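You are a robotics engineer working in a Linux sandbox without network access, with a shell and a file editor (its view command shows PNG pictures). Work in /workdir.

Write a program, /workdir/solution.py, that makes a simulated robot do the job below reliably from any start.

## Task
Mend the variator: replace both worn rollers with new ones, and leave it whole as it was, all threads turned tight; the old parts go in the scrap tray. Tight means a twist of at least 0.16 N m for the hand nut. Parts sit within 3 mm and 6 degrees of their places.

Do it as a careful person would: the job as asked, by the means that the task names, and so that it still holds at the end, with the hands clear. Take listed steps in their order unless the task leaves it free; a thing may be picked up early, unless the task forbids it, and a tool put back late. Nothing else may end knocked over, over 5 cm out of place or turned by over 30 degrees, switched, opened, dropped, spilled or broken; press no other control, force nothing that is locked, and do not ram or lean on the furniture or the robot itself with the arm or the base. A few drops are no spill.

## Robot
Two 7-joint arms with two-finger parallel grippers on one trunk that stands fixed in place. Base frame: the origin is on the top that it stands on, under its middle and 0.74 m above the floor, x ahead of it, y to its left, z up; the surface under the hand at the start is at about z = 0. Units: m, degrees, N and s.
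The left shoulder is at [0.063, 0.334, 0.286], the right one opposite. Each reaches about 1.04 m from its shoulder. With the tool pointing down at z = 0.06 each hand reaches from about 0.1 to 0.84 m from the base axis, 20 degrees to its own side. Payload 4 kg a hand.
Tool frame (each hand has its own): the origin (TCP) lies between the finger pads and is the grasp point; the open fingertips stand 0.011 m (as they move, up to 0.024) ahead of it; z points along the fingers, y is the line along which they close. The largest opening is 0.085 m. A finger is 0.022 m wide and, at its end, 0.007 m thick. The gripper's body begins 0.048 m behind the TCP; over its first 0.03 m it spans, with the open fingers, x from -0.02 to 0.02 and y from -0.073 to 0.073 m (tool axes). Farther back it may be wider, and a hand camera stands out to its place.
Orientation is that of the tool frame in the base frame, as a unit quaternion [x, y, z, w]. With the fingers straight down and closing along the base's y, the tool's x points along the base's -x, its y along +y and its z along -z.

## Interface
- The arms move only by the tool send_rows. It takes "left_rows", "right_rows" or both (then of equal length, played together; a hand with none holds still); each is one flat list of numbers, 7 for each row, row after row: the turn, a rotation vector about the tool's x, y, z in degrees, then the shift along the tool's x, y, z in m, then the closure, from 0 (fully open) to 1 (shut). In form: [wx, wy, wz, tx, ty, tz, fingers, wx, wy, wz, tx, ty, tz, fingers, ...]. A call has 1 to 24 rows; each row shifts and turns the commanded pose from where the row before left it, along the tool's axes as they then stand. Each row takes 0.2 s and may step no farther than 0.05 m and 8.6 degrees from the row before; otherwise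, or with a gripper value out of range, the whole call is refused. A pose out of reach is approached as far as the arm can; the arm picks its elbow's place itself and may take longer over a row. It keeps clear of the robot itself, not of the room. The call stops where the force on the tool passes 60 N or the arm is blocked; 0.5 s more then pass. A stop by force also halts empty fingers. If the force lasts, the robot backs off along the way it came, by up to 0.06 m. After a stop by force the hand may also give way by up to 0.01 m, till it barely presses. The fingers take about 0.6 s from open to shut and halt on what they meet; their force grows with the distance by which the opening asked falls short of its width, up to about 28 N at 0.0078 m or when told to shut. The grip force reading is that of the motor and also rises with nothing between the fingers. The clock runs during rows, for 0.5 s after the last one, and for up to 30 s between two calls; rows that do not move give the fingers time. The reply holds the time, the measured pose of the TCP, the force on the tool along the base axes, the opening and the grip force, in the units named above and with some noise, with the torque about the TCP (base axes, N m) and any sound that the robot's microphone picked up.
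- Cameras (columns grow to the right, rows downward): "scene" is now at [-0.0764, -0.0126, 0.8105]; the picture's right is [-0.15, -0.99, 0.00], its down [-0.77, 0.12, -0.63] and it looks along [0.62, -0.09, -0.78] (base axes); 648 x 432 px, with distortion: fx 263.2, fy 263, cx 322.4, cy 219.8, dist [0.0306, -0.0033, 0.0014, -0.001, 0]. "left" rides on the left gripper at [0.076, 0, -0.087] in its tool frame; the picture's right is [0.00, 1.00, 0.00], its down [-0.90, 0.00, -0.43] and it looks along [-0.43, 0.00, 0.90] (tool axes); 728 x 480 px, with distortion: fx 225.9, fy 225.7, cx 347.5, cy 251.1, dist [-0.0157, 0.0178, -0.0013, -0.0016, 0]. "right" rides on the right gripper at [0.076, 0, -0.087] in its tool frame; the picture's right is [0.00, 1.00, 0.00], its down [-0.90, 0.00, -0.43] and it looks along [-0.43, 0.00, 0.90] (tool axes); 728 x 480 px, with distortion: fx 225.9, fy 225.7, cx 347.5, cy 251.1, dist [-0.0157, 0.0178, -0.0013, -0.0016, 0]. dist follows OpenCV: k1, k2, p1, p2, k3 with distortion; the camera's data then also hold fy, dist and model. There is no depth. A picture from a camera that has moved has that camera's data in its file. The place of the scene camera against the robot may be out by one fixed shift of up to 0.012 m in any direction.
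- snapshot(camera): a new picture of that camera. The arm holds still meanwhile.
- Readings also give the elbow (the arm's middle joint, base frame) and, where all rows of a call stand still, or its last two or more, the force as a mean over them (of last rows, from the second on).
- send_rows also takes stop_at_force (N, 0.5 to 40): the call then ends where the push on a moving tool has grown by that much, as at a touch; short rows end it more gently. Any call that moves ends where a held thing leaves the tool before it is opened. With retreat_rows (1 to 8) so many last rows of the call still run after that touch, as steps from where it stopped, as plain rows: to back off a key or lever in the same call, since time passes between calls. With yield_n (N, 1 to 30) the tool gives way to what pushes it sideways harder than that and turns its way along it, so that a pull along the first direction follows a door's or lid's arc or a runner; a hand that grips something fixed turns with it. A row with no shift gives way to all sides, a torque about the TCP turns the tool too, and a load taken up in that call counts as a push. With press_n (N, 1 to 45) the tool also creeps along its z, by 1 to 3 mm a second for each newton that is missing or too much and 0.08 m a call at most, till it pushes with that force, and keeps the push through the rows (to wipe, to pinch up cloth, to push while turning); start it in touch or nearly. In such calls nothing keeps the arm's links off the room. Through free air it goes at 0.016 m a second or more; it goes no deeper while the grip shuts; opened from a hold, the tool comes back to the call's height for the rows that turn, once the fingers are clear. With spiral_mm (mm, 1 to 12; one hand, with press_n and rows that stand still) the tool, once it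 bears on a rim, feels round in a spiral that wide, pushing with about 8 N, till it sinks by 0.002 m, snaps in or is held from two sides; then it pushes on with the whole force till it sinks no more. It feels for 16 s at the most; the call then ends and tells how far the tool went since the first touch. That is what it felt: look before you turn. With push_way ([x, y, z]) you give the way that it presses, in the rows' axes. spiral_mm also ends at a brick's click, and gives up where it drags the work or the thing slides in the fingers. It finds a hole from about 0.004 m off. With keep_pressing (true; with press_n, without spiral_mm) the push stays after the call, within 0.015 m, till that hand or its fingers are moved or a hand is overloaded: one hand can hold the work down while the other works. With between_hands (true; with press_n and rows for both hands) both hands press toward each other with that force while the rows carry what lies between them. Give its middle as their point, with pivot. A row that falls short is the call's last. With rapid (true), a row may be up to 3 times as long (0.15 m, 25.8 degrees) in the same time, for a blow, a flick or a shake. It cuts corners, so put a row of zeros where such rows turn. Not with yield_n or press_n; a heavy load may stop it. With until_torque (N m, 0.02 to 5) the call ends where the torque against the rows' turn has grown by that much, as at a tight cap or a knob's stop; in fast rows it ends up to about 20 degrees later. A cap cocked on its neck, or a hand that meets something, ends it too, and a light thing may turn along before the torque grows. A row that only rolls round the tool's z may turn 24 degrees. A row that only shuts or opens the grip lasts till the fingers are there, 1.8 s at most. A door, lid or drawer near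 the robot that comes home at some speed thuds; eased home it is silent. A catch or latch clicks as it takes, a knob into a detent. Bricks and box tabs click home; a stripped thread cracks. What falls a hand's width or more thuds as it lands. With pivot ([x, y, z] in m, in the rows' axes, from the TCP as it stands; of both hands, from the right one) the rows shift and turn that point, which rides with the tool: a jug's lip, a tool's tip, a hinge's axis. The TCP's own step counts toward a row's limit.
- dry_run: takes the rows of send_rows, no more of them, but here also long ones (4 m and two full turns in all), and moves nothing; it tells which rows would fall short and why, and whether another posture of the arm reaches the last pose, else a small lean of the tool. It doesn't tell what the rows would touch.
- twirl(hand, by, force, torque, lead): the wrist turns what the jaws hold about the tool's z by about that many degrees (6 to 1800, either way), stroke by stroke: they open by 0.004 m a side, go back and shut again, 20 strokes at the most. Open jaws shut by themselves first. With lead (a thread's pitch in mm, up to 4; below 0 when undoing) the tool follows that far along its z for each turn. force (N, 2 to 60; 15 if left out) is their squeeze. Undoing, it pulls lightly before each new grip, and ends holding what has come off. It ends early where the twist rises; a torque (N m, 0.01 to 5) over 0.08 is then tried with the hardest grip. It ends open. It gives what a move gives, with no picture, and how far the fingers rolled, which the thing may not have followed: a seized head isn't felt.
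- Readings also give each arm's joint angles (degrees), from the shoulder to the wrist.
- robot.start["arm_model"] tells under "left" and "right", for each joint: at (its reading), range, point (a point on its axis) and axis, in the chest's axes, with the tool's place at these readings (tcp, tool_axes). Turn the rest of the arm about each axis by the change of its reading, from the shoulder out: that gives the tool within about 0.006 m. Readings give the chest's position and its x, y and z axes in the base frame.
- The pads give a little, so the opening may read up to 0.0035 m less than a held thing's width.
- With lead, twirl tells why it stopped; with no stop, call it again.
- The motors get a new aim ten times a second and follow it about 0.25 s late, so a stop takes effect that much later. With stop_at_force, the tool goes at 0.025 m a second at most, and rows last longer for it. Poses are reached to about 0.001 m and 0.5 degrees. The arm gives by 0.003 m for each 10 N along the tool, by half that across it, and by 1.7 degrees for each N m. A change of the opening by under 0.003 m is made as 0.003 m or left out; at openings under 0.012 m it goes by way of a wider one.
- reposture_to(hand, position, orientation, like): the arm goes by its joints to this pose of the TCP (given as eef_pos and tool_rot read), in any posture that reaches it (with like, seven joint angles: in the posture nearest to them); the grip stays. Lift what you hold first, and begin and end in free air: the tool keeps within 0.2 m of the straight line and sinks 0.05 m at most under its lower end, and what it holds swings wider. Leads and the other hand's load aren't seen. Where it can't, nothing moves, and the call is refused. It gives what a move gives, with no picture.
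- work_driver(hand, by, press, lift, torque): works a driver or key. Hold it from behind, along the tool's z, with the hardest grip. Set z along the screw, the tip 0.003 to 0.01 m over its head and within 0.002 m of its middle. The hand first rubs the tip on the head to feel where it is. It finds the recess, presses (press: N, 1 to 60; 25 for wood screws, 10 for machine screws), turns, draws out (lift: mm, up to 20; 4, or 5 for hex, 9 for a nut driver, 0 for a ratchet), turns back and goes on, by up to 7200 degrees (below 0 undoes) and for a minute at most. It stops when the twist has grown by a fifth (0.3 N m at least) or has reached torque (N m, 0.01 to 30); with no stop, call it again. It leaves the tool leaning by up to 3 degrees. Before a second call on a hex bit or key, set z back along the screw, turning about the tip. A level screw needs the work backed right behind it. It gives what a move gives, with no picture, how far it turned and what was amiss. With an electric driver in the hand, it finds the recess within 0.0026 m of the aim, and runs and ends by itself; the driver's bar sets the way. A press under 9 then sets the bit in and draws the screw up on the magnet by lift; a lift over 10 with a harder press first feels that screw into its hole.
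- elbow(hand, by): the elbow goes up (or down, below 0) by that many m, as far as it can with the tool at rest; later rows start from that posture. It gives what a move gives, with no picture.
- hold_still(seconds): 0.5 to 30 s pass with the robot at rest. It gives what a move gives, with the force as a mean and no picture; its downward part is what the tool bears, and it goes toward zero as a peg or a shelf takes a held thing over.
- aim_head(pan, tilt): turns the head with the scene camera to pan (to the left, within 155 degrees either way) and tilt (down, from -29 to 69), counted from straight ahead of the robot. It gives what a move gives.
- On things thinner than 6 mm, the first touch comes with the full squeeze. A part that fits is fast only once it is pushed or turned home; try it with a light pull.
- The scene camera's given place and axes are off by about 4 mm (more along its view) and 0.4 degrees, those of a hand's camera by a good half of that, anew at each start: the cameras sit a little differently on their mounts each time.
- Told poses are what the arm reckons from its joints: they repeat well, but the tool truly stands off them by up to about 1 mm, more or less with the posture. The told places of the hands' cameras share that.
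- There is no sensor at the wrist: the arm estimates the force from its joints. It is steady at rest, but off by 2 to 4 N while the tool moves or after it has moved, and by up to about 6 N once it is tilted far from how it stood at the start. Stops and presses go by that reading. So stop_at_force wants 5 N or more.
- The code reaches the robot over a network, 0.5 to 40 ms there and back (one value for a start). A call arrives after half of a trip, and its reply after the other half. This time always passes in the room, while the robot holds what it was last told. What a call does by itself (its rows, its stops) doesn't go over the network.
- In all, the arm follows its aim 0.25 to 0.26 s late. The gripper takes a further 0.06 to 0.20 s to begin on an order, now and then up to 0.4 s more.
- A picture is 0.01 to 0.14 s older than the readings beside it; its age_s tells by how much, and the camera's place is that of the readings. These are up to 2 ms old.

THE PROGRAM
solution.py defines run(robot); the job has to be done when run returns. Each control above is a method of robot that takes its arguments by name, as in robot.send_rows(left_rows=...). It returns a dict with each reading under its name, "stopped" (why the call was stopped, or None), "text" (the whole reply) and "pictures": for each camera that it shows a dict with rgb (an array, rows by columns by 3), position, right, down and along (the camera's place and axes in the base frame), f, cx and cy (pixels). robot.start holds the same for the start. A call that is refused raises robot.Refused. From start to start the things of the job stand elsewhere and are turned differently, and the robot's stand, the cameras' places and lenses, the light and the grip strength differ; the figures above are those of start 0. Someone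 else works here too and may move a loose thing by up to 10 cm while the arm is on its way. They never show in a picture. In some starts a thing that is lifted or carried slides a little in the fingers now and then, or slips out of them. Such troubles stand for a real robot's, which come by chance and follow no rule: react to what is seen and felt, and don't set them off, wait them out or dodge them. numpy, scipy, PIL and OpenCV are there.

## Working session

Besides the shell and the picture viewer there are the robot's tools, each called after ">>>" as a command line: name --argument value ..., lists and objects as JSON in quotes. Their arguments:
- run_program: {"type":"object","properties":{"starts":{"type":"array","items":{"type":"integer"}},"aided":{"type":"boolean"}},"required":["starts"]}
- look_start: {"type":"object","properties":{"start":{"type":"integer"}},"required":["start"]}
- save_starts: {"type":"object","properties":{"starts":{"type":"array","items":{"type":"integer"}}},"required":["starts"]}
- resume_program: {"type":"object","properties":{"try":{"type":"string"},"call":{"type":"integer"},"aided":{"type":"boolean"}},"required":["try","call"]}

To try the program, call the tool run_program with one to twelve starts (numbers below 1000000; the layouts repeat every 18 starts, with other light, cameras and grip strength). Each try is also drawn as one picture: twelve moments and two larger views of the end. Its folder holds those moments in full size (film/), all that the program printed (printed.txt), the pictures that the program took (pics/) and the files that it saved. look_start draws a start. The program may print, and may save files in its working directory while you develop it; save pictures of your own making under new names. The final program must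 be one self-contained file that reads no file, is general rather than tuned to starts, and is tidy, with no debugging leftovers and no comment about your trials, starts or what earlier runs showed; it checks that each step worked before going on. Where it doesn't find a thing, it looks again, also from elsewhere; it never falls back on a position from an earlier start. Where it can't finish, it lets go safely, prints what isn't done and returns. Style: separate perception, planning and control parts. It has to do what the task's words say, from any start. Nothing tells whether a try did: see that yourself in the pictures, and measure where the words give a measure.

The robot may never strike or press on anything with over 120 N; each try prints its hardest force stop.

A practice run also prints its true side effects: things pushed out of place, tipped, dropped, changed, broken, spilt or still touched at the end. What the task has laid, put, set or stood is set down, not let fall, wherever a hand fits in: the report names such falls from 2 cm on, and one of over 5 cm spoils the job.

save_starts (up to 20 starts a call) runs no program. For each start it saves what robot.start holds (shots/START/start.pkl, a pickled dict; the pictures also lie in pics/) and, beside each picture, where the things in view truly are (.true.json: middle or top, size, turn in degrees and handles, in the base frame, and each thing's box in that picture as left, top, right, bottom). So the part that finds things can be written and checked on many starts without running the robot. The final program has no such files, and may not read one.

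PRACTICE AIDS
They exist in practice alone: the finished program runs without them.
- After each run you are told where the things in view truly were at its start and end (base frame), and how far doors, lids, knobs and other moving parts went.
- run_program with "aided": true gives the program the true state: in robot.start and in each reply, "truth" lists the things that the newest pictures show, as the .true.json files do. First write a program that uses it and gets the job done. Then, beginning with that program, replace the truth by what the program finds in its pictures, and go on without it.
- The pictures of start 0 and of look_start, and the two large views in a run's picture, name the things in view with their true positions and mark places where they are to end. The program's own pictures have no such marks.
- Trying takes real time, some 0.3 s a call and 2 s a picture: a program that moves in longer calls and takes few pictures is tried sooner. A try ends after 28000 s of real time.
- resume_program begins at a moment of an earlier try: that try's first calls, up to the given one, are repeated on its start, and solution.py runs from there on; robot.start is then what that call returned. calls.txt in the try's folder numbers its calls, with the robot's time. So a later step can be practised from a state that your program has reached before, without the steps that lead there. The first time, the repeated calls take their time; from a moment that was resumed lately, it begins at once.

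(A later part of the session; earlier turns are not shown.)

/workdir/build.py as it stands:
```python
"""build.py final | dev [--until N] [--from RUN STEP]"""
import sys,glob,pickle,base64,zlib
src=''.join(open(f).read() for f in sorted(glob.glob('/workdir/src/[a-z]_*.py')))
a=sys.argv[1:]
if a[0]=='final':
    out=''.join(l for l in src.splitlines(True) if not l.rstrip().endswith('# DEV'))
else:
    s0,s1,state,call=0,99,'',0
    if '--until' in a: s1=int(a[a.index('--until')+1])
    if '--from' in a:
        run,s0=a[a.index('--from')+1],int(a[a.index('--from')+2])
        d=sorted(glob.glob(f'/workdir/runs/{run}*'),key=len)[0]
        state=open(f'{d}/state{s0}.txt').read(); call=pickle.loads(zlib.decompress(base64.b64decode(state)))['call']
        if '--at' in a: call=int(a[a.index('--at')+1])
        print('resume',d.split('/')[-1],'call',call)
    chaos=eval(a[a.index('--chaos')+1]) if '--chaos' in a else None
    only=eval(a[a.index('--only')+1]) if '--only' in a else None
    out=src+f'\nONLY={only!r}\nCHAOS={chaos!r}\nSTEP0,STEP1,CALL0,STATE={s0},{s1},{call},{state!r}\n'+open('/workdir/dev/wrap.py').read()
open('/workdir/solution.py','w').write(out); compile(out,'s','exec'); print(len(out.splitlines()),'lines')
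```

```bash
cd /workdir; sed -n 261,712p src/f_job.py
```

```text
    def grasp(self, part, pose, grip, short):
        """Go down into a grip, or stop at a touch so much short of it, and take the part."""
        arm = self.arm
        if not self.is_above(grip):
            self.go(grip.tool.raised(HOVER), grip.opening)
        arm.closure = closure(grip.opening)
        arm.move([grip.tool.raised(0.022)])
        blocked = arm.feel(grip.tool) and arm.pose.p[2] > grip.tool.p[2] + short
        if blocked or not arm.take(part, pose, any_way=part in ROLLING):
            self.bench.misses.append(grip.tool)
            raise Mishap(f'the fingers did not get hold of the {part.name}')
        self.bench.forget(part, pose.p)

    def fetch(self, part):
        """End with a loose part held the way it goes in; one that lies badly is first laid down anew."""
        arm = self.arm
        for _ in range(6):
            if arm.part is None:
                self.pick_up(part)
            if held_well(part, arm.in_hand):
                return
            self.lay_down(plan_relay(self.bench, self.reach, part, arm.in_hand, arm.aim))
            self.bench.inverted = None
        raise Failure(f'the {part.name} could not be brought into a good grip')

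    def lay_down(self, tool, level=BOARD_Z):
        """Lower the held part till it touches, near the height of this tool pose, and let go."""
        arm, part = self.arm, self.arm.part
        log('lay', part.name, tool)  # DEV
        if tool is None:
            raise Failure(f'there is no room for the {part.name}')
        self.go(tool.raised(0.02))
        if arm.feel(tool.raised(-0.002)) and arm.pose.p[2] > tool.p[2] + 0.004:
            arm.feel(tool.raised(-0.002))
        self.bench.note(part, come_to_rest(part, arm.held, level))
        arm.release(arm.gap + (0.014 if level == BOARD_Z else 0.009))
        self.rise(0.03)

    # ---- taking the variator apart -----------------------------------------------------------

    def take_off(self, part):
        def attempt():
            self.take_in_hand(part)
            self.lay_down(plan_parking(self.bench, self.reach, part, self.arm.in_hand, WORK_YAW))
            return True

        self.persist(attempt)

    def take_in_hand(self, part):
        """End with a round part held, from the spindle or from wherever it lies; it may have fallen back."""
        bench = self.bench
        if self.arm.part is None and not bench.known(part) and (part in bench.stack or part is not NUT):
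            view = self.view_seated(part, self.stroke_yaws()[0] if part is NUT else WORK_YAW)
            if view is not None:
                self.note_sightings(view, NEW_ROLLER, bench.centre, 0.2)
                if part is PLATE and bench.posts is None:
                    bench.posts = bench.first_posts = plate_spin(view, bench.seated(PLATE))
                self.lift_off(part)
                return
            if (part is NUT and bench.nut_base < SPINDLE_TOP - 0.003) or (part is PLATE and bench.posts is None):
                raise Mishap(f'the {part.name} is not seen on the spindle')
            bench.stack = [other for other in bench.stack if other is not part]
        self.fetch(part)

    def lift_off(self, part):
        arm, bench = self.arm, self.bench
        if part is NUT:
            self.unscrew_nut()
        else:
            self.grip_on_spindle(part)
        bench.stack = [other for other in bench.stack if other is not part]
        arm.move([arm.aim.at_height(SPINDLE_TOP + 0.012 + part.grip)], 0.01)

    def grip_on_spindle(self, part):
        """Take a part that sits on the spindle, also if it is caught a little too high."""
        arm, bench = self.arm, self.bench
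        tool = Tool(bench.seated(part).p + part.grip * UP, WORK_YAW)
        arm.move([tool.at_height(arm.aim.p[2]), tool.at_height(SPINDLE_TOP + 0.03), tool.raised(0.018)], 0.02)
        if arm.feel(tool) and arm.pose.p[2] > tool.p[2] + 0.003:
            tool = tool.at_height(arm.pose.p[2] + 0.003)
            arm.move([tool])
        if not arm.take(part, upright(tool.p - part.grip * UP, bench.posts - 30 if part is PLATE else 0.0)):
            raise Mishap(f'the fingers missed the {part.name}')

    def stroke_yaws(self, centre=None):
        """The two ends of a stroke of the wrist."""
        middle = self.reach.middle_yaw(at(self.bench.centre if centre is None else centre, 0))
        return middle - STROKE / 2, middle + STROKE / 2

    def regrip_nut(self, yaw):
        """Bring open fingers round the nut on its thread, with this yaw."""
        arm = self.arm
        arm.part = None
        tool = Tool(self.bench.seated(NUT).p + NUT.grip * UP, yaw)
        if arm.pose.p[2] > tool.p[2] + 0.016:
            arm.set_fingers(NUT_OPENING)
            self.go(tool.raised(0.022))
            if arm.feel(tool):
                raise Mishap('the fingers came down on the hand nut')
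        elif not arm.roll(yaw - arm.aim.yaw, NUT_OPENING):
            raise Mishap('the wrist was stopped at the nut')
        elif np.linalg.norm(arm.pose.p - tool.p) > 0.0008 or abs(arm.aim.lean) > 1:
            arm.move([tool])

    def turn_nut(self, degrees, **options):
        """Shut the fingers and turn the nut, to the left if above 0; tell whether it went all the way."""
        arm, bench = self.arm, self.bench
        before = arm.aim.yaw
        free = arm.roll(degrees, 0, THREAD_PITCH, **options)
        rise = THREAD_PITCH * (arm.aim.yaw - before) / 360
        bench.nut_base = float(np.clip(bench.nut_base + rise, NUT.seat, SPINDLE_TOP + 0.001))
        log('stroke', free, arm.aim.yaw, arm.measured().yaw - arm.aim.yaw, arm.twist, bench.nut_base)  # DEV
        if abs(arm.gap - NUT.width) > 0.003:
            raise Mishap('the fingers lost the hand nut')
        return free

    def nut_comes_free(self):
        """Pull lightly at the nut."""
        start = self.arm.aim
        if not self.arm.feel(start.raised(0.004), step=0.001):
            return True
        self.arm.follow([start])
        return False

    def unscrew_nut(self):
        arm = self.arm
        for _ in range(12):
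            self.regrip_nut(self.stroke_yaws()[0])
            self.turn_nut(STROKE)
            if self.bench.nut_base > SPINDLE_TOP - 0.002 and self.nut_comes_free():
                arm.hold(NUT, upright(arm.pose.p - NUT.grip * UP))
                return
        raise Failure('the hand nut does not come off')

    # ---- the rollers -----------------------------------------------------------------------

    def read_channels(self):
        """Look into the open pulley; note each channel's bearing and what it holds, and any roller astray."""
        bench = self.bench
        view = self.view_variator()
        if view is None:
            raise Mishap('the open pulley is not seen')
        spin = pulley_spin(view, bench.pulley)
        bench.posts += wrap(spin + 30 - bench.posts, 60)
        bench.channels = [(angle, channel_content(view, bench.pulley, angle, bench.roller_at(angle)))
                          for angle in spin + 60 * np.arange(CHANNELS)]
        for part, pose in bench.rollers_in_place():
            view.hide(pose(part.outline), 3)
        bench.strays = find_strays(view, bench.pulley)
        log('channels', bench.pulley, spin, bench.posts, [p and p.name[0] for _, p in bench.channels], [(p.name, q) for p, q in bench.strays])  # DEV

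    def channels_with(self, kind):
        return [angle for angle, part in self.bench.channels if part is kind]

    def channel_tool(self, angle, tips):
        """The tool pose over a channel, closing across it, with shut fingertips at this height."""
        p = at(channel_pose(self.bench.pulley, angle).p, tips + tip_reach(NEW_ROLLER.width))
        middle = self.reach.middle_yaw(p)
        return Tool(p, middle + wrap(angle - middle, 180))

    def lift_roller(self, part, angle):
        """Take a roller out of its channel, by as much of its faces as stands over the walls."""
        arm = self.arm
        tips = WALL_Z + 0.002
        self.go(self.channel_tool(angle, 0.13), ROLLER_OPENING)
        arm.move([self.channel_tool(angle, tips + 0.012)])
        self.bench.channels = [(other, None if other == angle else kind) for other, kind in self.bench.channels]
        for _ in range(4):
            if arm.feel(self.channel_tool(angle, tips)) and arm.pose.p[2] > self.channel_tool(angle, tips + 0.004).p[2]:
                raise Mishap('the fingers came down on the pulley')
            if arm.take(part, channel_pose(self.bench.pulley, angle)):
                self.rise(0.03)
                return
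            tips += 0.0015 if arm.gap > part.width else -0.0015
            arm.set_fingers(ROLLER_OPENING)
        raise Mishap(f'the fingers missed the {part.name}')

    def astray(self, kind):
        return [pose for part, pose in self.bench.strays if part is kind]

    def lift_stray(self, part):
        """Take a roller that has fallen into the pulley beside its channel, or askew into it."""
        pose = self.astray(part)[0]
        grip = plan_groping(self.bench, self.reach, pose, self.arm.aim.yaw)
        log('pick stray', part.name, pose, grip)  # DEV
        if grip is None:
            raise Mishap(f'the {part.name} lies out of reach in the pulley')
        self.grasp(part, pose, grip, 0.012)
        self.rise(0.03)
        self.bench.strays = [stray for stray in self.bench.strays if stray[1] is not pose]

    def see_tray(self, view):
        """Update the tray's pose and what lies in it from a view; tell whether it was seen."""
        bench = self.bench
        near = bench.board.pose.p if bench.tray is None else bench.tray.p
        tray = find_tray(view, bench.board, near, 0.4 if bench.tray is None else 0.13)
        if tray is not None:
            bench.move_tray(tray, scrap_in_tray(view, tray), hidden=self.arm.part is not None)
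        log('tray', tray, [pose for _, pose in bench.loose if bench.in_tray(pose.p)])  # DEV
        return tray is not None

    def find_the_tray(self):
        near = self.bench.board.pose.p if self.bench.tray is None else self.bench.tray.p
        if not any(self.see_tray(view) for view in self.viewpoints(near)):
            raise Failure('the scrap tray was not found')

    def scrap_held(self):
        """Lay the held roller in the scrap tray."""
        arm, bench = self.arm, self.bench
        if bench.tray is None:
            self.find_the_tray()
        for _ in range(4):
            tool = plan_scrapping(bench, self.reach, arm.part, arm.in_hand)
            if tool is not None:
                self.go(tool.raised(0.075))
                view = self.look()
            if tool is None or not self.see_tray(view):
                self.find_the_tray()
                continue
            tool = plan_scrapping(bench, self.reach, arm.part, arm.in_hand)
            if tool is not None and apart(tool.p, arm.aim.p) < 0.05:
                self.lay_down(tool, bench.tray.p[2] + TRAY_FLOOR)
                return
        raise Failure('no way was found into the scrap tray')

    def scrap_worn_rollers(self):
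        """Empty the channels of worn rollers. One that is lost on its way is sought again at the end."""
        try:
            self.persist(self.scrap_one, tries=16)
        except Failure:
            if self.astray(WORN_ROLLER) or self.arm.part is not None or len(self.channels_with(None)) < WORN_COUNT:
                raise

    def scrap_one(self):
        """Bring a worn roller into the tray, from its channel or from where it fell; tell whether none was left."""
        if self.arm.part is None:
            if PLATE not in self.bench.stack:
                self.read_channels()
            worn = self.channels_with(WORN_ROLLER)
            if self.astray(WORN_ROLLER):
                self.lift_stray(WORN_ROLLER)
            elif worn:
                self.lift_roller(WORN_ROLLER, worn[0])
            else:
                self.find_the_tray()
                if len(self.bench.scrap()) >= WORN_COUNT:
                    return True
                self.pick_up(WORN_ROLLER)
        self.scrap_held()
        return False

    def fit_new_rollers(self):
        self.persist(self.fit_one, tries=16)

    def fit_one(self):
        """Lay a new roller in an empty channel; tell whether none was left to fill."""
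        arm = self.arm
        if arm.part is None:
            self.read_channels()
            if len(self.channels_with(NEW_ROLLER)) == CHANNELS:
                return True
            if self.astray(NEW_ROLLER):
                self.lift_stray(NEW_ROLLER)
        self.fetch(NEW_ROLLER)
        self.read_channels()
        if not self.channels_with(None):
            raise Failure('no empty channel is seen')
        angle = self.channels_with(None)[0]
        tool = self.channel_tool(angle, WALL_Z + 0.0015)
        offset = (tool.pose * arm.in_hand).p - channel_pose(self.bench.pulley, angle).p - 0.0015 * heading(angle)
        tool = Tool(tool.p - at(offset, min(offset[2], 0)), tool.yaw)
        self.go(tool.raised(0.035))
        arm.move([tool.raised(0.016)])
        if arm.feel(tool) and arm.pose.p[2] > tool.p[2] + 0.004:
            raise Mishap('the new roller did not go into its channel')
        arm.release(ROLLER_OPENING)
        self.rise(0.03)
        return False

    # ---- building the variator up ----------------------------------------------------------

    def put_on(self, part):
        self.persist(lambda: self.try_putting_on(part), tries=10)

    def try_putting_on(self, part):
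        arm, bench = self.arm, self.bench
        if part not in bench.stack:
            yaw = self.bring_over_spindle(part)
            if part is NUT:
                self.start_thread(yaw)
            else:
                self.lower_onto_seat(part, yaw)
            bench.stack.append(part)
        if part is NUT:
            self.screw_nut_down()
        arm.move([arm.aim.at_height(OVER_SPINDLE)], 0.02)
        if self.view_seated(part, arm.aim.yaw) is None:
            if part is not NUT:
                bench.stack.remove(part)
            raise Mishap(f'the {part.name} is not seen in its place')
        return True

    def seating_tool(self, yaw, base):
        """The tool pose that has the held part level on the spindle's axis, its underside at `base`."""
        lean = tipped(self.arm.in_hand)
        tool = Tool(np.zeros(3), yaw, lean if abs(lean) > 1.5 else 0.0)
        return Tool(at(self.bench.centre, base) - (tool.pose * self.arm.in_hand).p, tool.yaw, tool.lean)

    def seating_yaw(self, part):
        """The yaw that gives the part the turn it had; the plate's shoes have to meet the posts."""
        arm = self.arm
        if part is NUT:
            return self.stroke_yaws()[1]
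        change = wrap(self.bench.posts - 30 - arm.held.spin, 120) if part is PLATE else -arm.held.spin
        yaws = [self.reach.tool(at(self.bench.centre, 0), arm.aim.yaw + change + third).yaw for third in (0, 120, -120)]
        return next((yaw for yaw in yaws if self.reach.allows(self.seating_tool(yaw, part.seat))), yaws[0])

    def bring_over_spindle(self, part):
        """Hold a part just over the spindle's tip, with both measured. Gives the tool's yaw.

        If the part is still held from an attempt that failed, the variator is looked at and the part taken anew.
        """
        arm, bench = self.arm, self.bench
        if arm.part is not None:
            self.see_variator(self.look_over(bench.centre + 0.035 * heading(arm.aim.yaw)[:2], 0.31))
            self.lay_aside()
        self.take_in_hand(part)
        self.go(self.seating_tool(self.seating_yaw(part), SPINDLE_TOP + 0.014))
        view = self.look()
        if not held_well(part, arm.in_hand):
            raise Mishap(f'the {part.name} has turned in the fingers')
        if part in (WASHER, NUT):
            self.see_variator(view)
        yaw = self.seating_yaw(part)
        arm.move([self.seating_tool(yaw, SPINDLE_TOP + 0.006)])
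        return yaw

    def lower_onto_seat(self, part, yaw):
        arm = self.arm
        seat = self.seating_tool(yaw, part.seat)
        for _ in range(2):
            touched = arm.feel(seat.raised(-0.004))
            log('seat', part.name, touched, arm.pose.p - seat.p)  # DEV
            if touched and arm.pose.p[2] < seat.p[2] + 0.002:
                if part is PLATE:
                    self.turn_pulley_back(yaw)
                arm.release(part.width + 0.014)
                return
        arm.move([seat.raised(SPINDLE_TOP + 0.012 - part.seat)], 0.01)
        raise Mishap(f'the {part.name} did not come down on its seat')

    def turn_pulley_back(self, yaw):
        """The pulley spins at a touch. The ramp plate, while still held, brings it back to how it stood."""
        bench = self.bench
        back = wrap(bench.first_posts - bench.posts, 120)
        if abs(back) > 2.5:
            self.arm.follow([self.seating_tool(yaw + back * share, PLATE.seat + 0.001) for share in (0, 0.4, 0.8, 1)])
            bench.posts += back

    def start_thread(self, yaw):
        """Set the nut on the spindle's tip, give it most of a turn, and feel that it holds."""
        arm = self.arm
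        on_tip = self.seating_tool(yaw, SPINDLE_TOP - 0.001)
        touched = arm.feel(on_tip.raised(-0.006), step=0.002)
        log('nut touch', touched, arm.pose.p - on_tip.p)  # DEV
        if not touched:
            self.bench.inverted = NUT
            arm.move([on_tip.raised(0.012)], 0.01)
            raise Mishap('the hand nut met no thread and seems to be upside down')
        base = SPINDLE_TOP - 0.001 + arm.pose.p[2] - on_tip.p[2]
        angles = np.linspace(0, STROKE, 24)[1:]
        arm.follow([self.seating_tool(yaw - angle, base - THREAD_PITCH * angle / 360) for angle in angles])
        if self.nut_comes_free():
            raise Mishap('the thread did not take')
        self.bench.nut_base = SPINDLE_TOP - 0.001 - THREAD_PITCH * STROKE / 360

    def screw_nut_down(self):
        bench = self.bench
        for _ in range(14):
            self.regrip_nut(self.stroke_yaws()[1])
            if self.turn_nut(-STROKE, until_torque=0.25) and bench.nut_base > NUT.seat:
                continue
            if all(self.tighten() for _ in range(2)):
                if bench.nut_base > NUT.seat + 0.004:
                    self.lift_off(NUT)
                    raise Mishap('the hand nut jammed on its way down')
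                bench.nut_base = NUT.seat
                return
        raise Failure('the hand nut does not get tight')

    def tighten(self):
        """Turn the nut on by small steps, then open fingers likewise; tell whether its twist was enough higher."""
        def twists(gap, count):
            felt = []
            for _ in range(count):
                self.arm.roll(-8, gap, per_row=3)
                felt.append(self.arm.felt_twist())
            return felt

        end = self.stroke_yaws()[0]
        if self.arm.aim.yaw < end + 70:
            self.regrip_nut(end + 140)
        holding, idle = twists(0, 5)[-3:], twists(NUT_OPENING, 3)
        log('tighten', holding, idle)  # DEV
        return np.mean(holding) - np.mean(idle) > TIGHT

    # ---- the end ---------------------------------------------------------------------------

    def inspect(self):
        """See that the variator is whole and the old rollers are in the tray."""
        if self.view_seated(COVER, self.arm.aim.yaw) is None:
            raise Failure('the variator does not look whole')
        self.persist(self.scrap_one)

    def lay_aside(self):
        """Set the held part down where there is room, else on whatever lies straight below."""
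        arm, bench = self.arm, self.bench
        if arm.part in ROLLERS or not held_well(arm.part, arm.in_hand):
            tool = plan_relay(bench, self.reach, arm.part, arm.in_hand, arm.aim)
        else:
            tool = plan_parking(bench, self.reach, arm.part, arm.in_hand, WORK_YAW)
        self.lay_down(tool or arm.aim.raised(-bench.relief().clearance(arm.pose(self.body()))))

    def withdraw(self):
        """Set down whatever is still held, and bring the hand clear."""
        arm = self.arm
        for _ in range(3):
            try:
                if arm.part is not None:
                    self.lay_aside()
            except Mishap as mishap:
                self.recover(mishap)
        if arm.part is None and arm.closure > closure(arm.gap + 0.004):
            arm.set_fingers(arm.gap + 0.012)
        high = arm.aim.at_height(max(arm.aim.p[2], 0.25))
        arm.follow([high if self.reach.allows(high, PASSING) else self.reach.gate(high)], 0.02)


def run(robot):
    repair = Repair(robot)
    steps = repair.steps()
    for number, (name, step) in enumerate(steps):
        if skip(repair, number):  # DEV
            continue  # DEV
        try:
            step()
        except (Failure, robot.Refused) as trouble:
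            repair.withdraw()
            print(f'Could not {name}: {trouble}. Not done:', '; '.join(name for name, _ in steps[number:]) + '.')
            return
    repair.withdraw()
    print('The variator is mended.')
```

```bash
cd /workdir; ls runs | tail -30; python build.py dev --from 037_start13 6 --until 6; cat dev/wrap.py
```

```text
034_start39
034_start40
034_start41
034_start42
034_start43
034_start44
034_start45
034_start46
034_start47
034_start48
034_start49
035_start47
036_start50
036_start51
036_start52
036_start53
036_start54
036_start55
036_start56
036_start57
036_start58
036_start59
036_start60
036_start61
037_start1
037_start11
037_start13
037_start16
037_start4
037_start7
resume 037_start13 call 115
2347 lines


# ---------------- dev wrapper ----------------
import pickle, base64, time, traceback, builtins, zlib
np.set_printoptions(suppress=True, linewidth=250, precision=4)
_LOG = open('log.txt', 'w')
def _fmt(x):
    if isinstance(x, Pose): return f'<{np.round(x.p*1000,1).tolist()} ax{np.round(np.degrees(x.axis[:2]),1).tolist()} sp{x.spin:.1f}>'
    if isinstance(x, Tool): return f'T<{np.round(x.p*1000,1).tolist()} y{x.yaw:.1f} l{x.lean:.1f}>'
    if isinstance(x, Grip): return f'G({_fmt(x.tool)} cost={x.cost:.0f})'
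    if isinstance(x, np.ndarray): return str(np.round(x * 1000, 1).tolist())
    if isinstance(x, (list, tuple)): return '[' + ' '.join(_fmt(y) for y in x) + ']'
    if isinstance(x, (float, np.floating)): return f'{x:.4g}'
    return str(x)
def log(*a): builtins.print('   ', *[_fmt(x) for x in a], file=_LOG, flush=True)
def print(*a):
    builtins.print(*a); builtins.print('!!!', *a, file=_LOG, flush=True)
_REPAIR = []
def _chaos(s, name, kw):
    '''practice only: let a carried part go on purpose, to see how the program recovers'''
    if CHAOS == 'miss':
        if name != 'send_rows' or 'stop_at_force' not in kw or not _REPAIR: return None
        arm, rows = _REPAIR[0].arm, np.reshape(kw['right_rows'], (-1, 7)).copy()
        if arm.part not in (PLATE, COVER, WASHER, NUT) or arm.part in _REPAIR[0].bench.stack or apart(arm.pose.p, _REPAIR[0].bench.centre) > 0.03 or rows[0, 5] < 0: return None
        if not hasattr(s, 'rng'): s.rng = 1; s.hits = {}
        n = s.hits[arm.part.name] = s.hits.get(arm.part.name, 0) + 1
        if n == 1: rows[0, 4] += 0.008
        if n == 2 and arm.part is not NUT: rows[:, 3:5] = 0
        kw['right_rows'] = rows.ravel().tolist()
        return None
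    if not CHAOS or name != 'send_rows' or not _REPAIR or 'right_rows' not in kw or len(kw) > 1: return None
    arm = _REPAIR[0].arm
    rows = np.reshape(kw['right_rows'], (-1, 7)).copy()
    if CHAOS == 'pulley':
        if arm.part not in ROLLERS or apart(arm.pose.p, _REPAIR[0].bench.centre) > 0.06 or not 0.14 < arm.pose.p[2] < 0.165 or rows[-1, 6] < 0.99: return None
        if not hasattr(s, 'rng'):
            s.rng = np.random.default_rng(int(s.start['pictures']['scene']['rgb'].sum()) if 'scene' in s.start.get('pictures', {}) else 1); s.hits = {}
        if s.hits.get(arm.part.name, 0) >= 3 or s.rng.random() > 0.8: return None
        s.hits[arm.part.name] = s.hits.get(arm.part.name, 0) + 1
        out = heading(bearing(arm.pose.p - at(_REPAIR[0].bench.centre, 0)))
        shift = arm.pose.R.T @ (out * s.rng.uniform(0, 0.012) + np.cross(UP, out) * s.rng.uniform(-0.024, 0.024) + UP * (s.rng.uniform(0.142, 0.155) - arm.pose.p[2]))
        rows = np.tile([0, 0, 0, 0, 0, 0, 1.0], (10, 1)); rows[:2, 3:6] = shift / 2; rows[3:6, 6] = closure(arm.gap + 0.008); rows[6, 5] = -0.02
        kw['right_rows'] = rows.ravel().tolist()
        return f'INJECTED drop of {arm.part.name} over the pulley'
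    if CHAOS in ('large', 'small'):
        if arm.part not in ((COVER, PLATE) if CHAOS == 'large' else (NUT, WASHER)) or len(rows) < 4 or rows[-1, 6] < 0.99: return None
        if not hasattr(s, 'rng'):
            s.rng = np.random.default_rng(int(s.start['pictures']['scene']['rgb'].sum()) if 'scene' in s.start.get('pictures', {}) else 1); s.hits = {}
        pose, off = arm.command, []
        for row in rows:
            pose = pose * Pose(row[3:6], Rot.from_rotvec(row[:3], degrees=True).as_matrix()); off.append(apart(pose.p, _REPAIR[0].bench.centre))
        ks = [k for k, o in enumerate(off) if (0.012 < o < 0.135 if CHAOS == 'large' else 0.045 < o < 0.10) and (k == 0 or abs(o - off[k - 1]) > 0.01)]
        key = (arm.part.name, off[-1] < 0.05)
        if not ks or s.hits.get(key, 0) >= (1 if CHAOS == 'large' else 2) or s.rng.random() > (0.7 if CHAOS == 'large' else 1): return None
        s.hits[key] = s.hits.get(key, 0) + 1
        k = int(s.rng.choice(ks))
        rows = np.vstack([rows[:k + 1], np.tile([0, 0, 0, 0, 0, 0, 1.0], (5, 1))])[:24]
        rows[k:k + 3, 6] = closure(arm.gap + 0.008)
        kw['right_rows'] = rows.ravel().tolist()
        return f'INJECTED drop of {arm.part.name} {off[k]:.3f} off'
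    if arm.part is None or len(rows) < 4 or rows[-1, 6] < 0.99 or np.linalg.norm(rows[:, 3:6], axis=1).sum() < 0.08: return None
    if not hasattr(s, 'rng'):
        s.rng = np.random.default_rng(int(s.start['pictures']['scene']['rgb'].sum()) if 'scene' in s.start.get('pictures', {}) else 1); s.hits = {}
    low = arm.pose.p[2] < 0.08
    if s.hits.get(arm.part.name, 0) >= 3 or s.rng.random() > (CHAOS[0] if low else CHAOS[1]): return None
    s.hits[arm.part.name] = s.hits.get(arm.part.name, 0) + 1
    k = int(s.rng.integers(3, 7)) if low and s.rng.random() > CHAOS[2] else int(s.rng.integers(1, len(rows)))
    k = min(k, len(rows) - 1)
    rows = np.vstack([rows[:k + 1], np.tile([0, 0, 0, 0, 0, 0, 1.0], (4, 1))])[:24]
    rows[k:k + 2, 6] = closure(arm.gap + 0.008)
    kw['right_rows'] = rows.ravel().tolist()
    return f'INJECTED drop of {arm.part.name} at row {k}'
class _Spy:
    def __init__(s, robot):
        s._r = robot; s.n = CALL0; s.start = robot.start; s.Refused = robot.Refused; s.truth = {}; s.cpu = time.process_time()
        s.out = open('replies.pkl', 'wb'); pickle.dump(('start', {}, s._plain(robot.start)), s.out)
    def _plain(s, rep):
        rep = dict(rep)
        rep['pictures'] = {k: {**v, 'rgb': None, 'png': cv2.imencode('.png', v['rgb'])[1]} for k, v in (rep.get('pictures') or {}).items()}
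        return rep
    def __getattr__(s, name):
        if name == 'rng': raise AttributeError
        f = getattr(s._r, name)
        def call(**kw):
            cpu = time.process_time() - s.cpu
            hit = _chaos(s, name, kw)
            rep = f(**kw); s.n += 1
            if hit: rep = {**rep, 'stopped': hit}
            pickle.dump((name, kw, s._plain(rep)), s.out); s.out.flush()
            rows = kw.get('right_rows') or kw.get('left_rows') or []
            opts = ' '.join(f'{k[:5]}={v}' for k, v in kw.items() if k in ('stop_at_force', 'until_torque'))
            extra = [l for l in rep['text'].split('\n') if any(w in l for w in ('sound', 'heard', 'out of reach'))]
            if name != 'snapshot': R = Rot.from_quat(rep['right_tool_rot']).as_matrix(); j = rep['right_joint angles']
            if name == 'snapshot': builtins.print(f'{s.n} snap', f'cpu{cpu:.1f}' if cpu > 0.4 else '', file=_LOG)
            else: builtins.print(f"{s.n} {rep['clock']:.1f} {name[:4]} {len(rows)//7 or ''} {opts} {np.round(np.array(rep['right_eef_pos'])*1000,1).tolist()} y{bearing(R[:,1])-90:.1f} g{rep['right_finger_gap']*1000:.1f} F{rep['right_ft_force']} Tz{rep['right_torque'][2]} j{j[2]:.0f},{j[6]:.0f}",
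                           f'cpu{cpu:.1f}' if cpu > 0.4 else '', (rep['stopped'] or '')[:70], *[e[:150] for e in extra], file=_LOG, flush=True)
            t = rep.get('truth')
            if name == 'snapshot' and t:
                for x in (t.get('things', t) if isinstance(t, dict) else t):
                    line = f"{x['name']} {np.round(np.array(x.get('centre', x.get('top', [0,0,0])))*1000).astype(int).tolist()} yaw {x.get('yaw')} tilt {x.get('tilt')}"
                    if line not in s.truth and s.truth.get('on'): builtins.print('      T', line, file=_LOG)
                    s.truth[line] = 1
                s.truth['on'] = 1
            s.cpu = time.process_time()
            return rep
        return call
def _dump(o):
    if isinstance(o, Part): return ('@part', o.name)
    if isinstance(o, (Pose, Tool, Board, Reach, Arm, Bench)):
        d = {k: _dump(v) for k, v in vars(o).items() if k not in ('robot', 'bare', 'grid', 'far')}
        return ('@' + type(o).__name__, d)
    if isinstance(o, (list, tuple)): return ('@seq', type(o) is tuple, [_dump(x) for x in o])
    return o
def _load(o, robot):
    if isinstance(o, tuple):
        if o[0] == '@part': return next(p for p in globals().values() if isinstance(p, Part) and p.name == o[1])
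        if o[0] == '@seq': r = [_load(x, robot) for x in o[2]]; return tuple(r) if o[1] else r
        d = {k: _load(v, robot) for k, v in o[1].items()}; cls = globals()[o[0][1:]]
        x = Bench(d['board'], d['centre']) if cls is Bench else cls.__new__(cls)
        vars(x).update(d)
        if cls is Arm: x.robot = robot
        return x
    return o
def skip(repair, number):
    _REPAIR[:] = [repair]
    if number < STEP0 or (ONLY and number not in ONLY): return True
    if number > STEP1: raise SystemExit
    if number == STEP0 and STATE:
        vars(repair).update({k: _load(v, repair.robot) for k, v in pickle.loads(zlib.decompress(base64.b64decode(STATE)))['vars'].items()})
        if CALL0 != pickle.loads(zlib.decompress(base64.b64decode(STATE)))['call']:
            arm = repair.arm; arm.read(repair.robot.start); arm.restart(); arm.part = None; arm.closure = closure(arm.gap); arm.lost_at = arm.pose.p
        if repair.bench.posts is not None and repair.bench.first_posts is None: repair.bench.first_posts = 30.0
        if not hasattr(repair.arm, 'least_gap'): repair.arm.least_gap = 0.01
    state = {'vars': {k: _dump(v) for k, v in vars(repair).items() if k != 'robot'}, 'call': repair.robot.n, 'start': {k: repair.robot.start[k] for k in ('arm_model', 'chest position')}}
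    open(f'state{number}.txt', 'wb').write(base64.b64encode(zlib.compress(pickle.dumps(state))))
    builtins.print(f'=== step {number} {repair.steps()[number][0]} (after call {repair.robot.n})', file=_LOG, flush=True)
    return False
_run = run
def run(robot):
    spy = _Spy(robot)
    if STATE: spy.start = {**pickle.loads(zlib.decompress(base64.b64decode(STATE)))['start'], **robot.start}
    try: _run(spy)
    except SystemExit: pass
    except Exception:
        traceback.print_exc(file=_LOG); _LOG.flush(); raise
```

>>> resume_program --try "037_start13" --call 115 --aided true

```text
start 13: the program ran to its end; ended at 300 s after 51 calls; force stops 0; side effects: none; picture: runs/038_start13/film.png
truly, at the start (base frame, m): fan pulley middle [0.47, -0.23, 0.053], turned 0.0 degrees; sliding pulley middle [0.47, -0.23, 0.089], turned 0.0 degrees; variator roller middle [0.595, -0.308, 0.02], turned -159.0 degrees; variator roller middle [0.358, -0.154, 0.02], turned 132.0 degrees; dust cover middle [0.47, -0.23, 0.116], turned 0.0 degrees; clamp washer middle [0.47, -0.23, 0.14], turned 0.0 degrees; hand nut middle [0.47, -0.23, 0.152], turned 0.0 degrees; scrap top [0.74, -0.08, 0.013], turned 0.0 degrees; variator leaflet middle [0.487, 0.147, 0.133], turned 4.0 degrees
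truly, at the end (base frame, m): fan pulley middle [0.471, -0.23, 0.053], turned 0.0 degrees; pulley boss middle [0.471, -0.23, 0.088], turned 0.0 degrees; sliding pulley middle [0.471, -0.23, 0.089], turned 0.0 degrees; variator roller middle [0.51, -0.23, 0.093], turned 0.0 degrees; variator roller middle [0.49, -0.198, 0.093], turned -121.0 degrees; variator roller middle [0.452, -0.198, 0.093], turned 120.0 degrees; variator roller middle [0.433, -0.23, 0.094], turned 180.0 degrees; variator roller middle [0.452, -0.263, 0.093], turned -121.0 degrees; variator roller middle [0.491, -0.264, 0.093], turned -60.0 degrees; ramp plate middle [0.45, -0.082, 0.021], turned 0.0 degrees; dust cover middle [0.246, -0.112, 0.029], turned -56.0 degrees; clamp washer middle [0.611, -0.124, 0.012], turned 0.0 degrees; hand nut middle [0.557, -0.081, 0.018], turned -3.0 degrees; worn roller middle [0.709, -0.083, 0.025], turned 15.0 degrees; worn roller middle [0.753, -0.08, 0.024], turned 180.0 degrees; scrap top [0.74, -0.08, 0.013], turned 0.0 degrees
Trying again: the fingers did not get hold of the new roller.
```

```bash
cd /workdir; cp -r src dev/src_038; python build.py final; awk 'length>120' solution.py | wc -l; grep -n "log(\|DEV\|open(\|truth" solution.py; python -m pyflakes solution.py 2>&1 | head
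```

```text
2175 lines
0
593:    grey = np.log(view.read(view.smooth, uv).sum(2) + 10)
789:    grey = np.log(view.read(view.smooth, uv)[..., 1].mean(-1) + 10)
python3.13: No module named pyflakes
```

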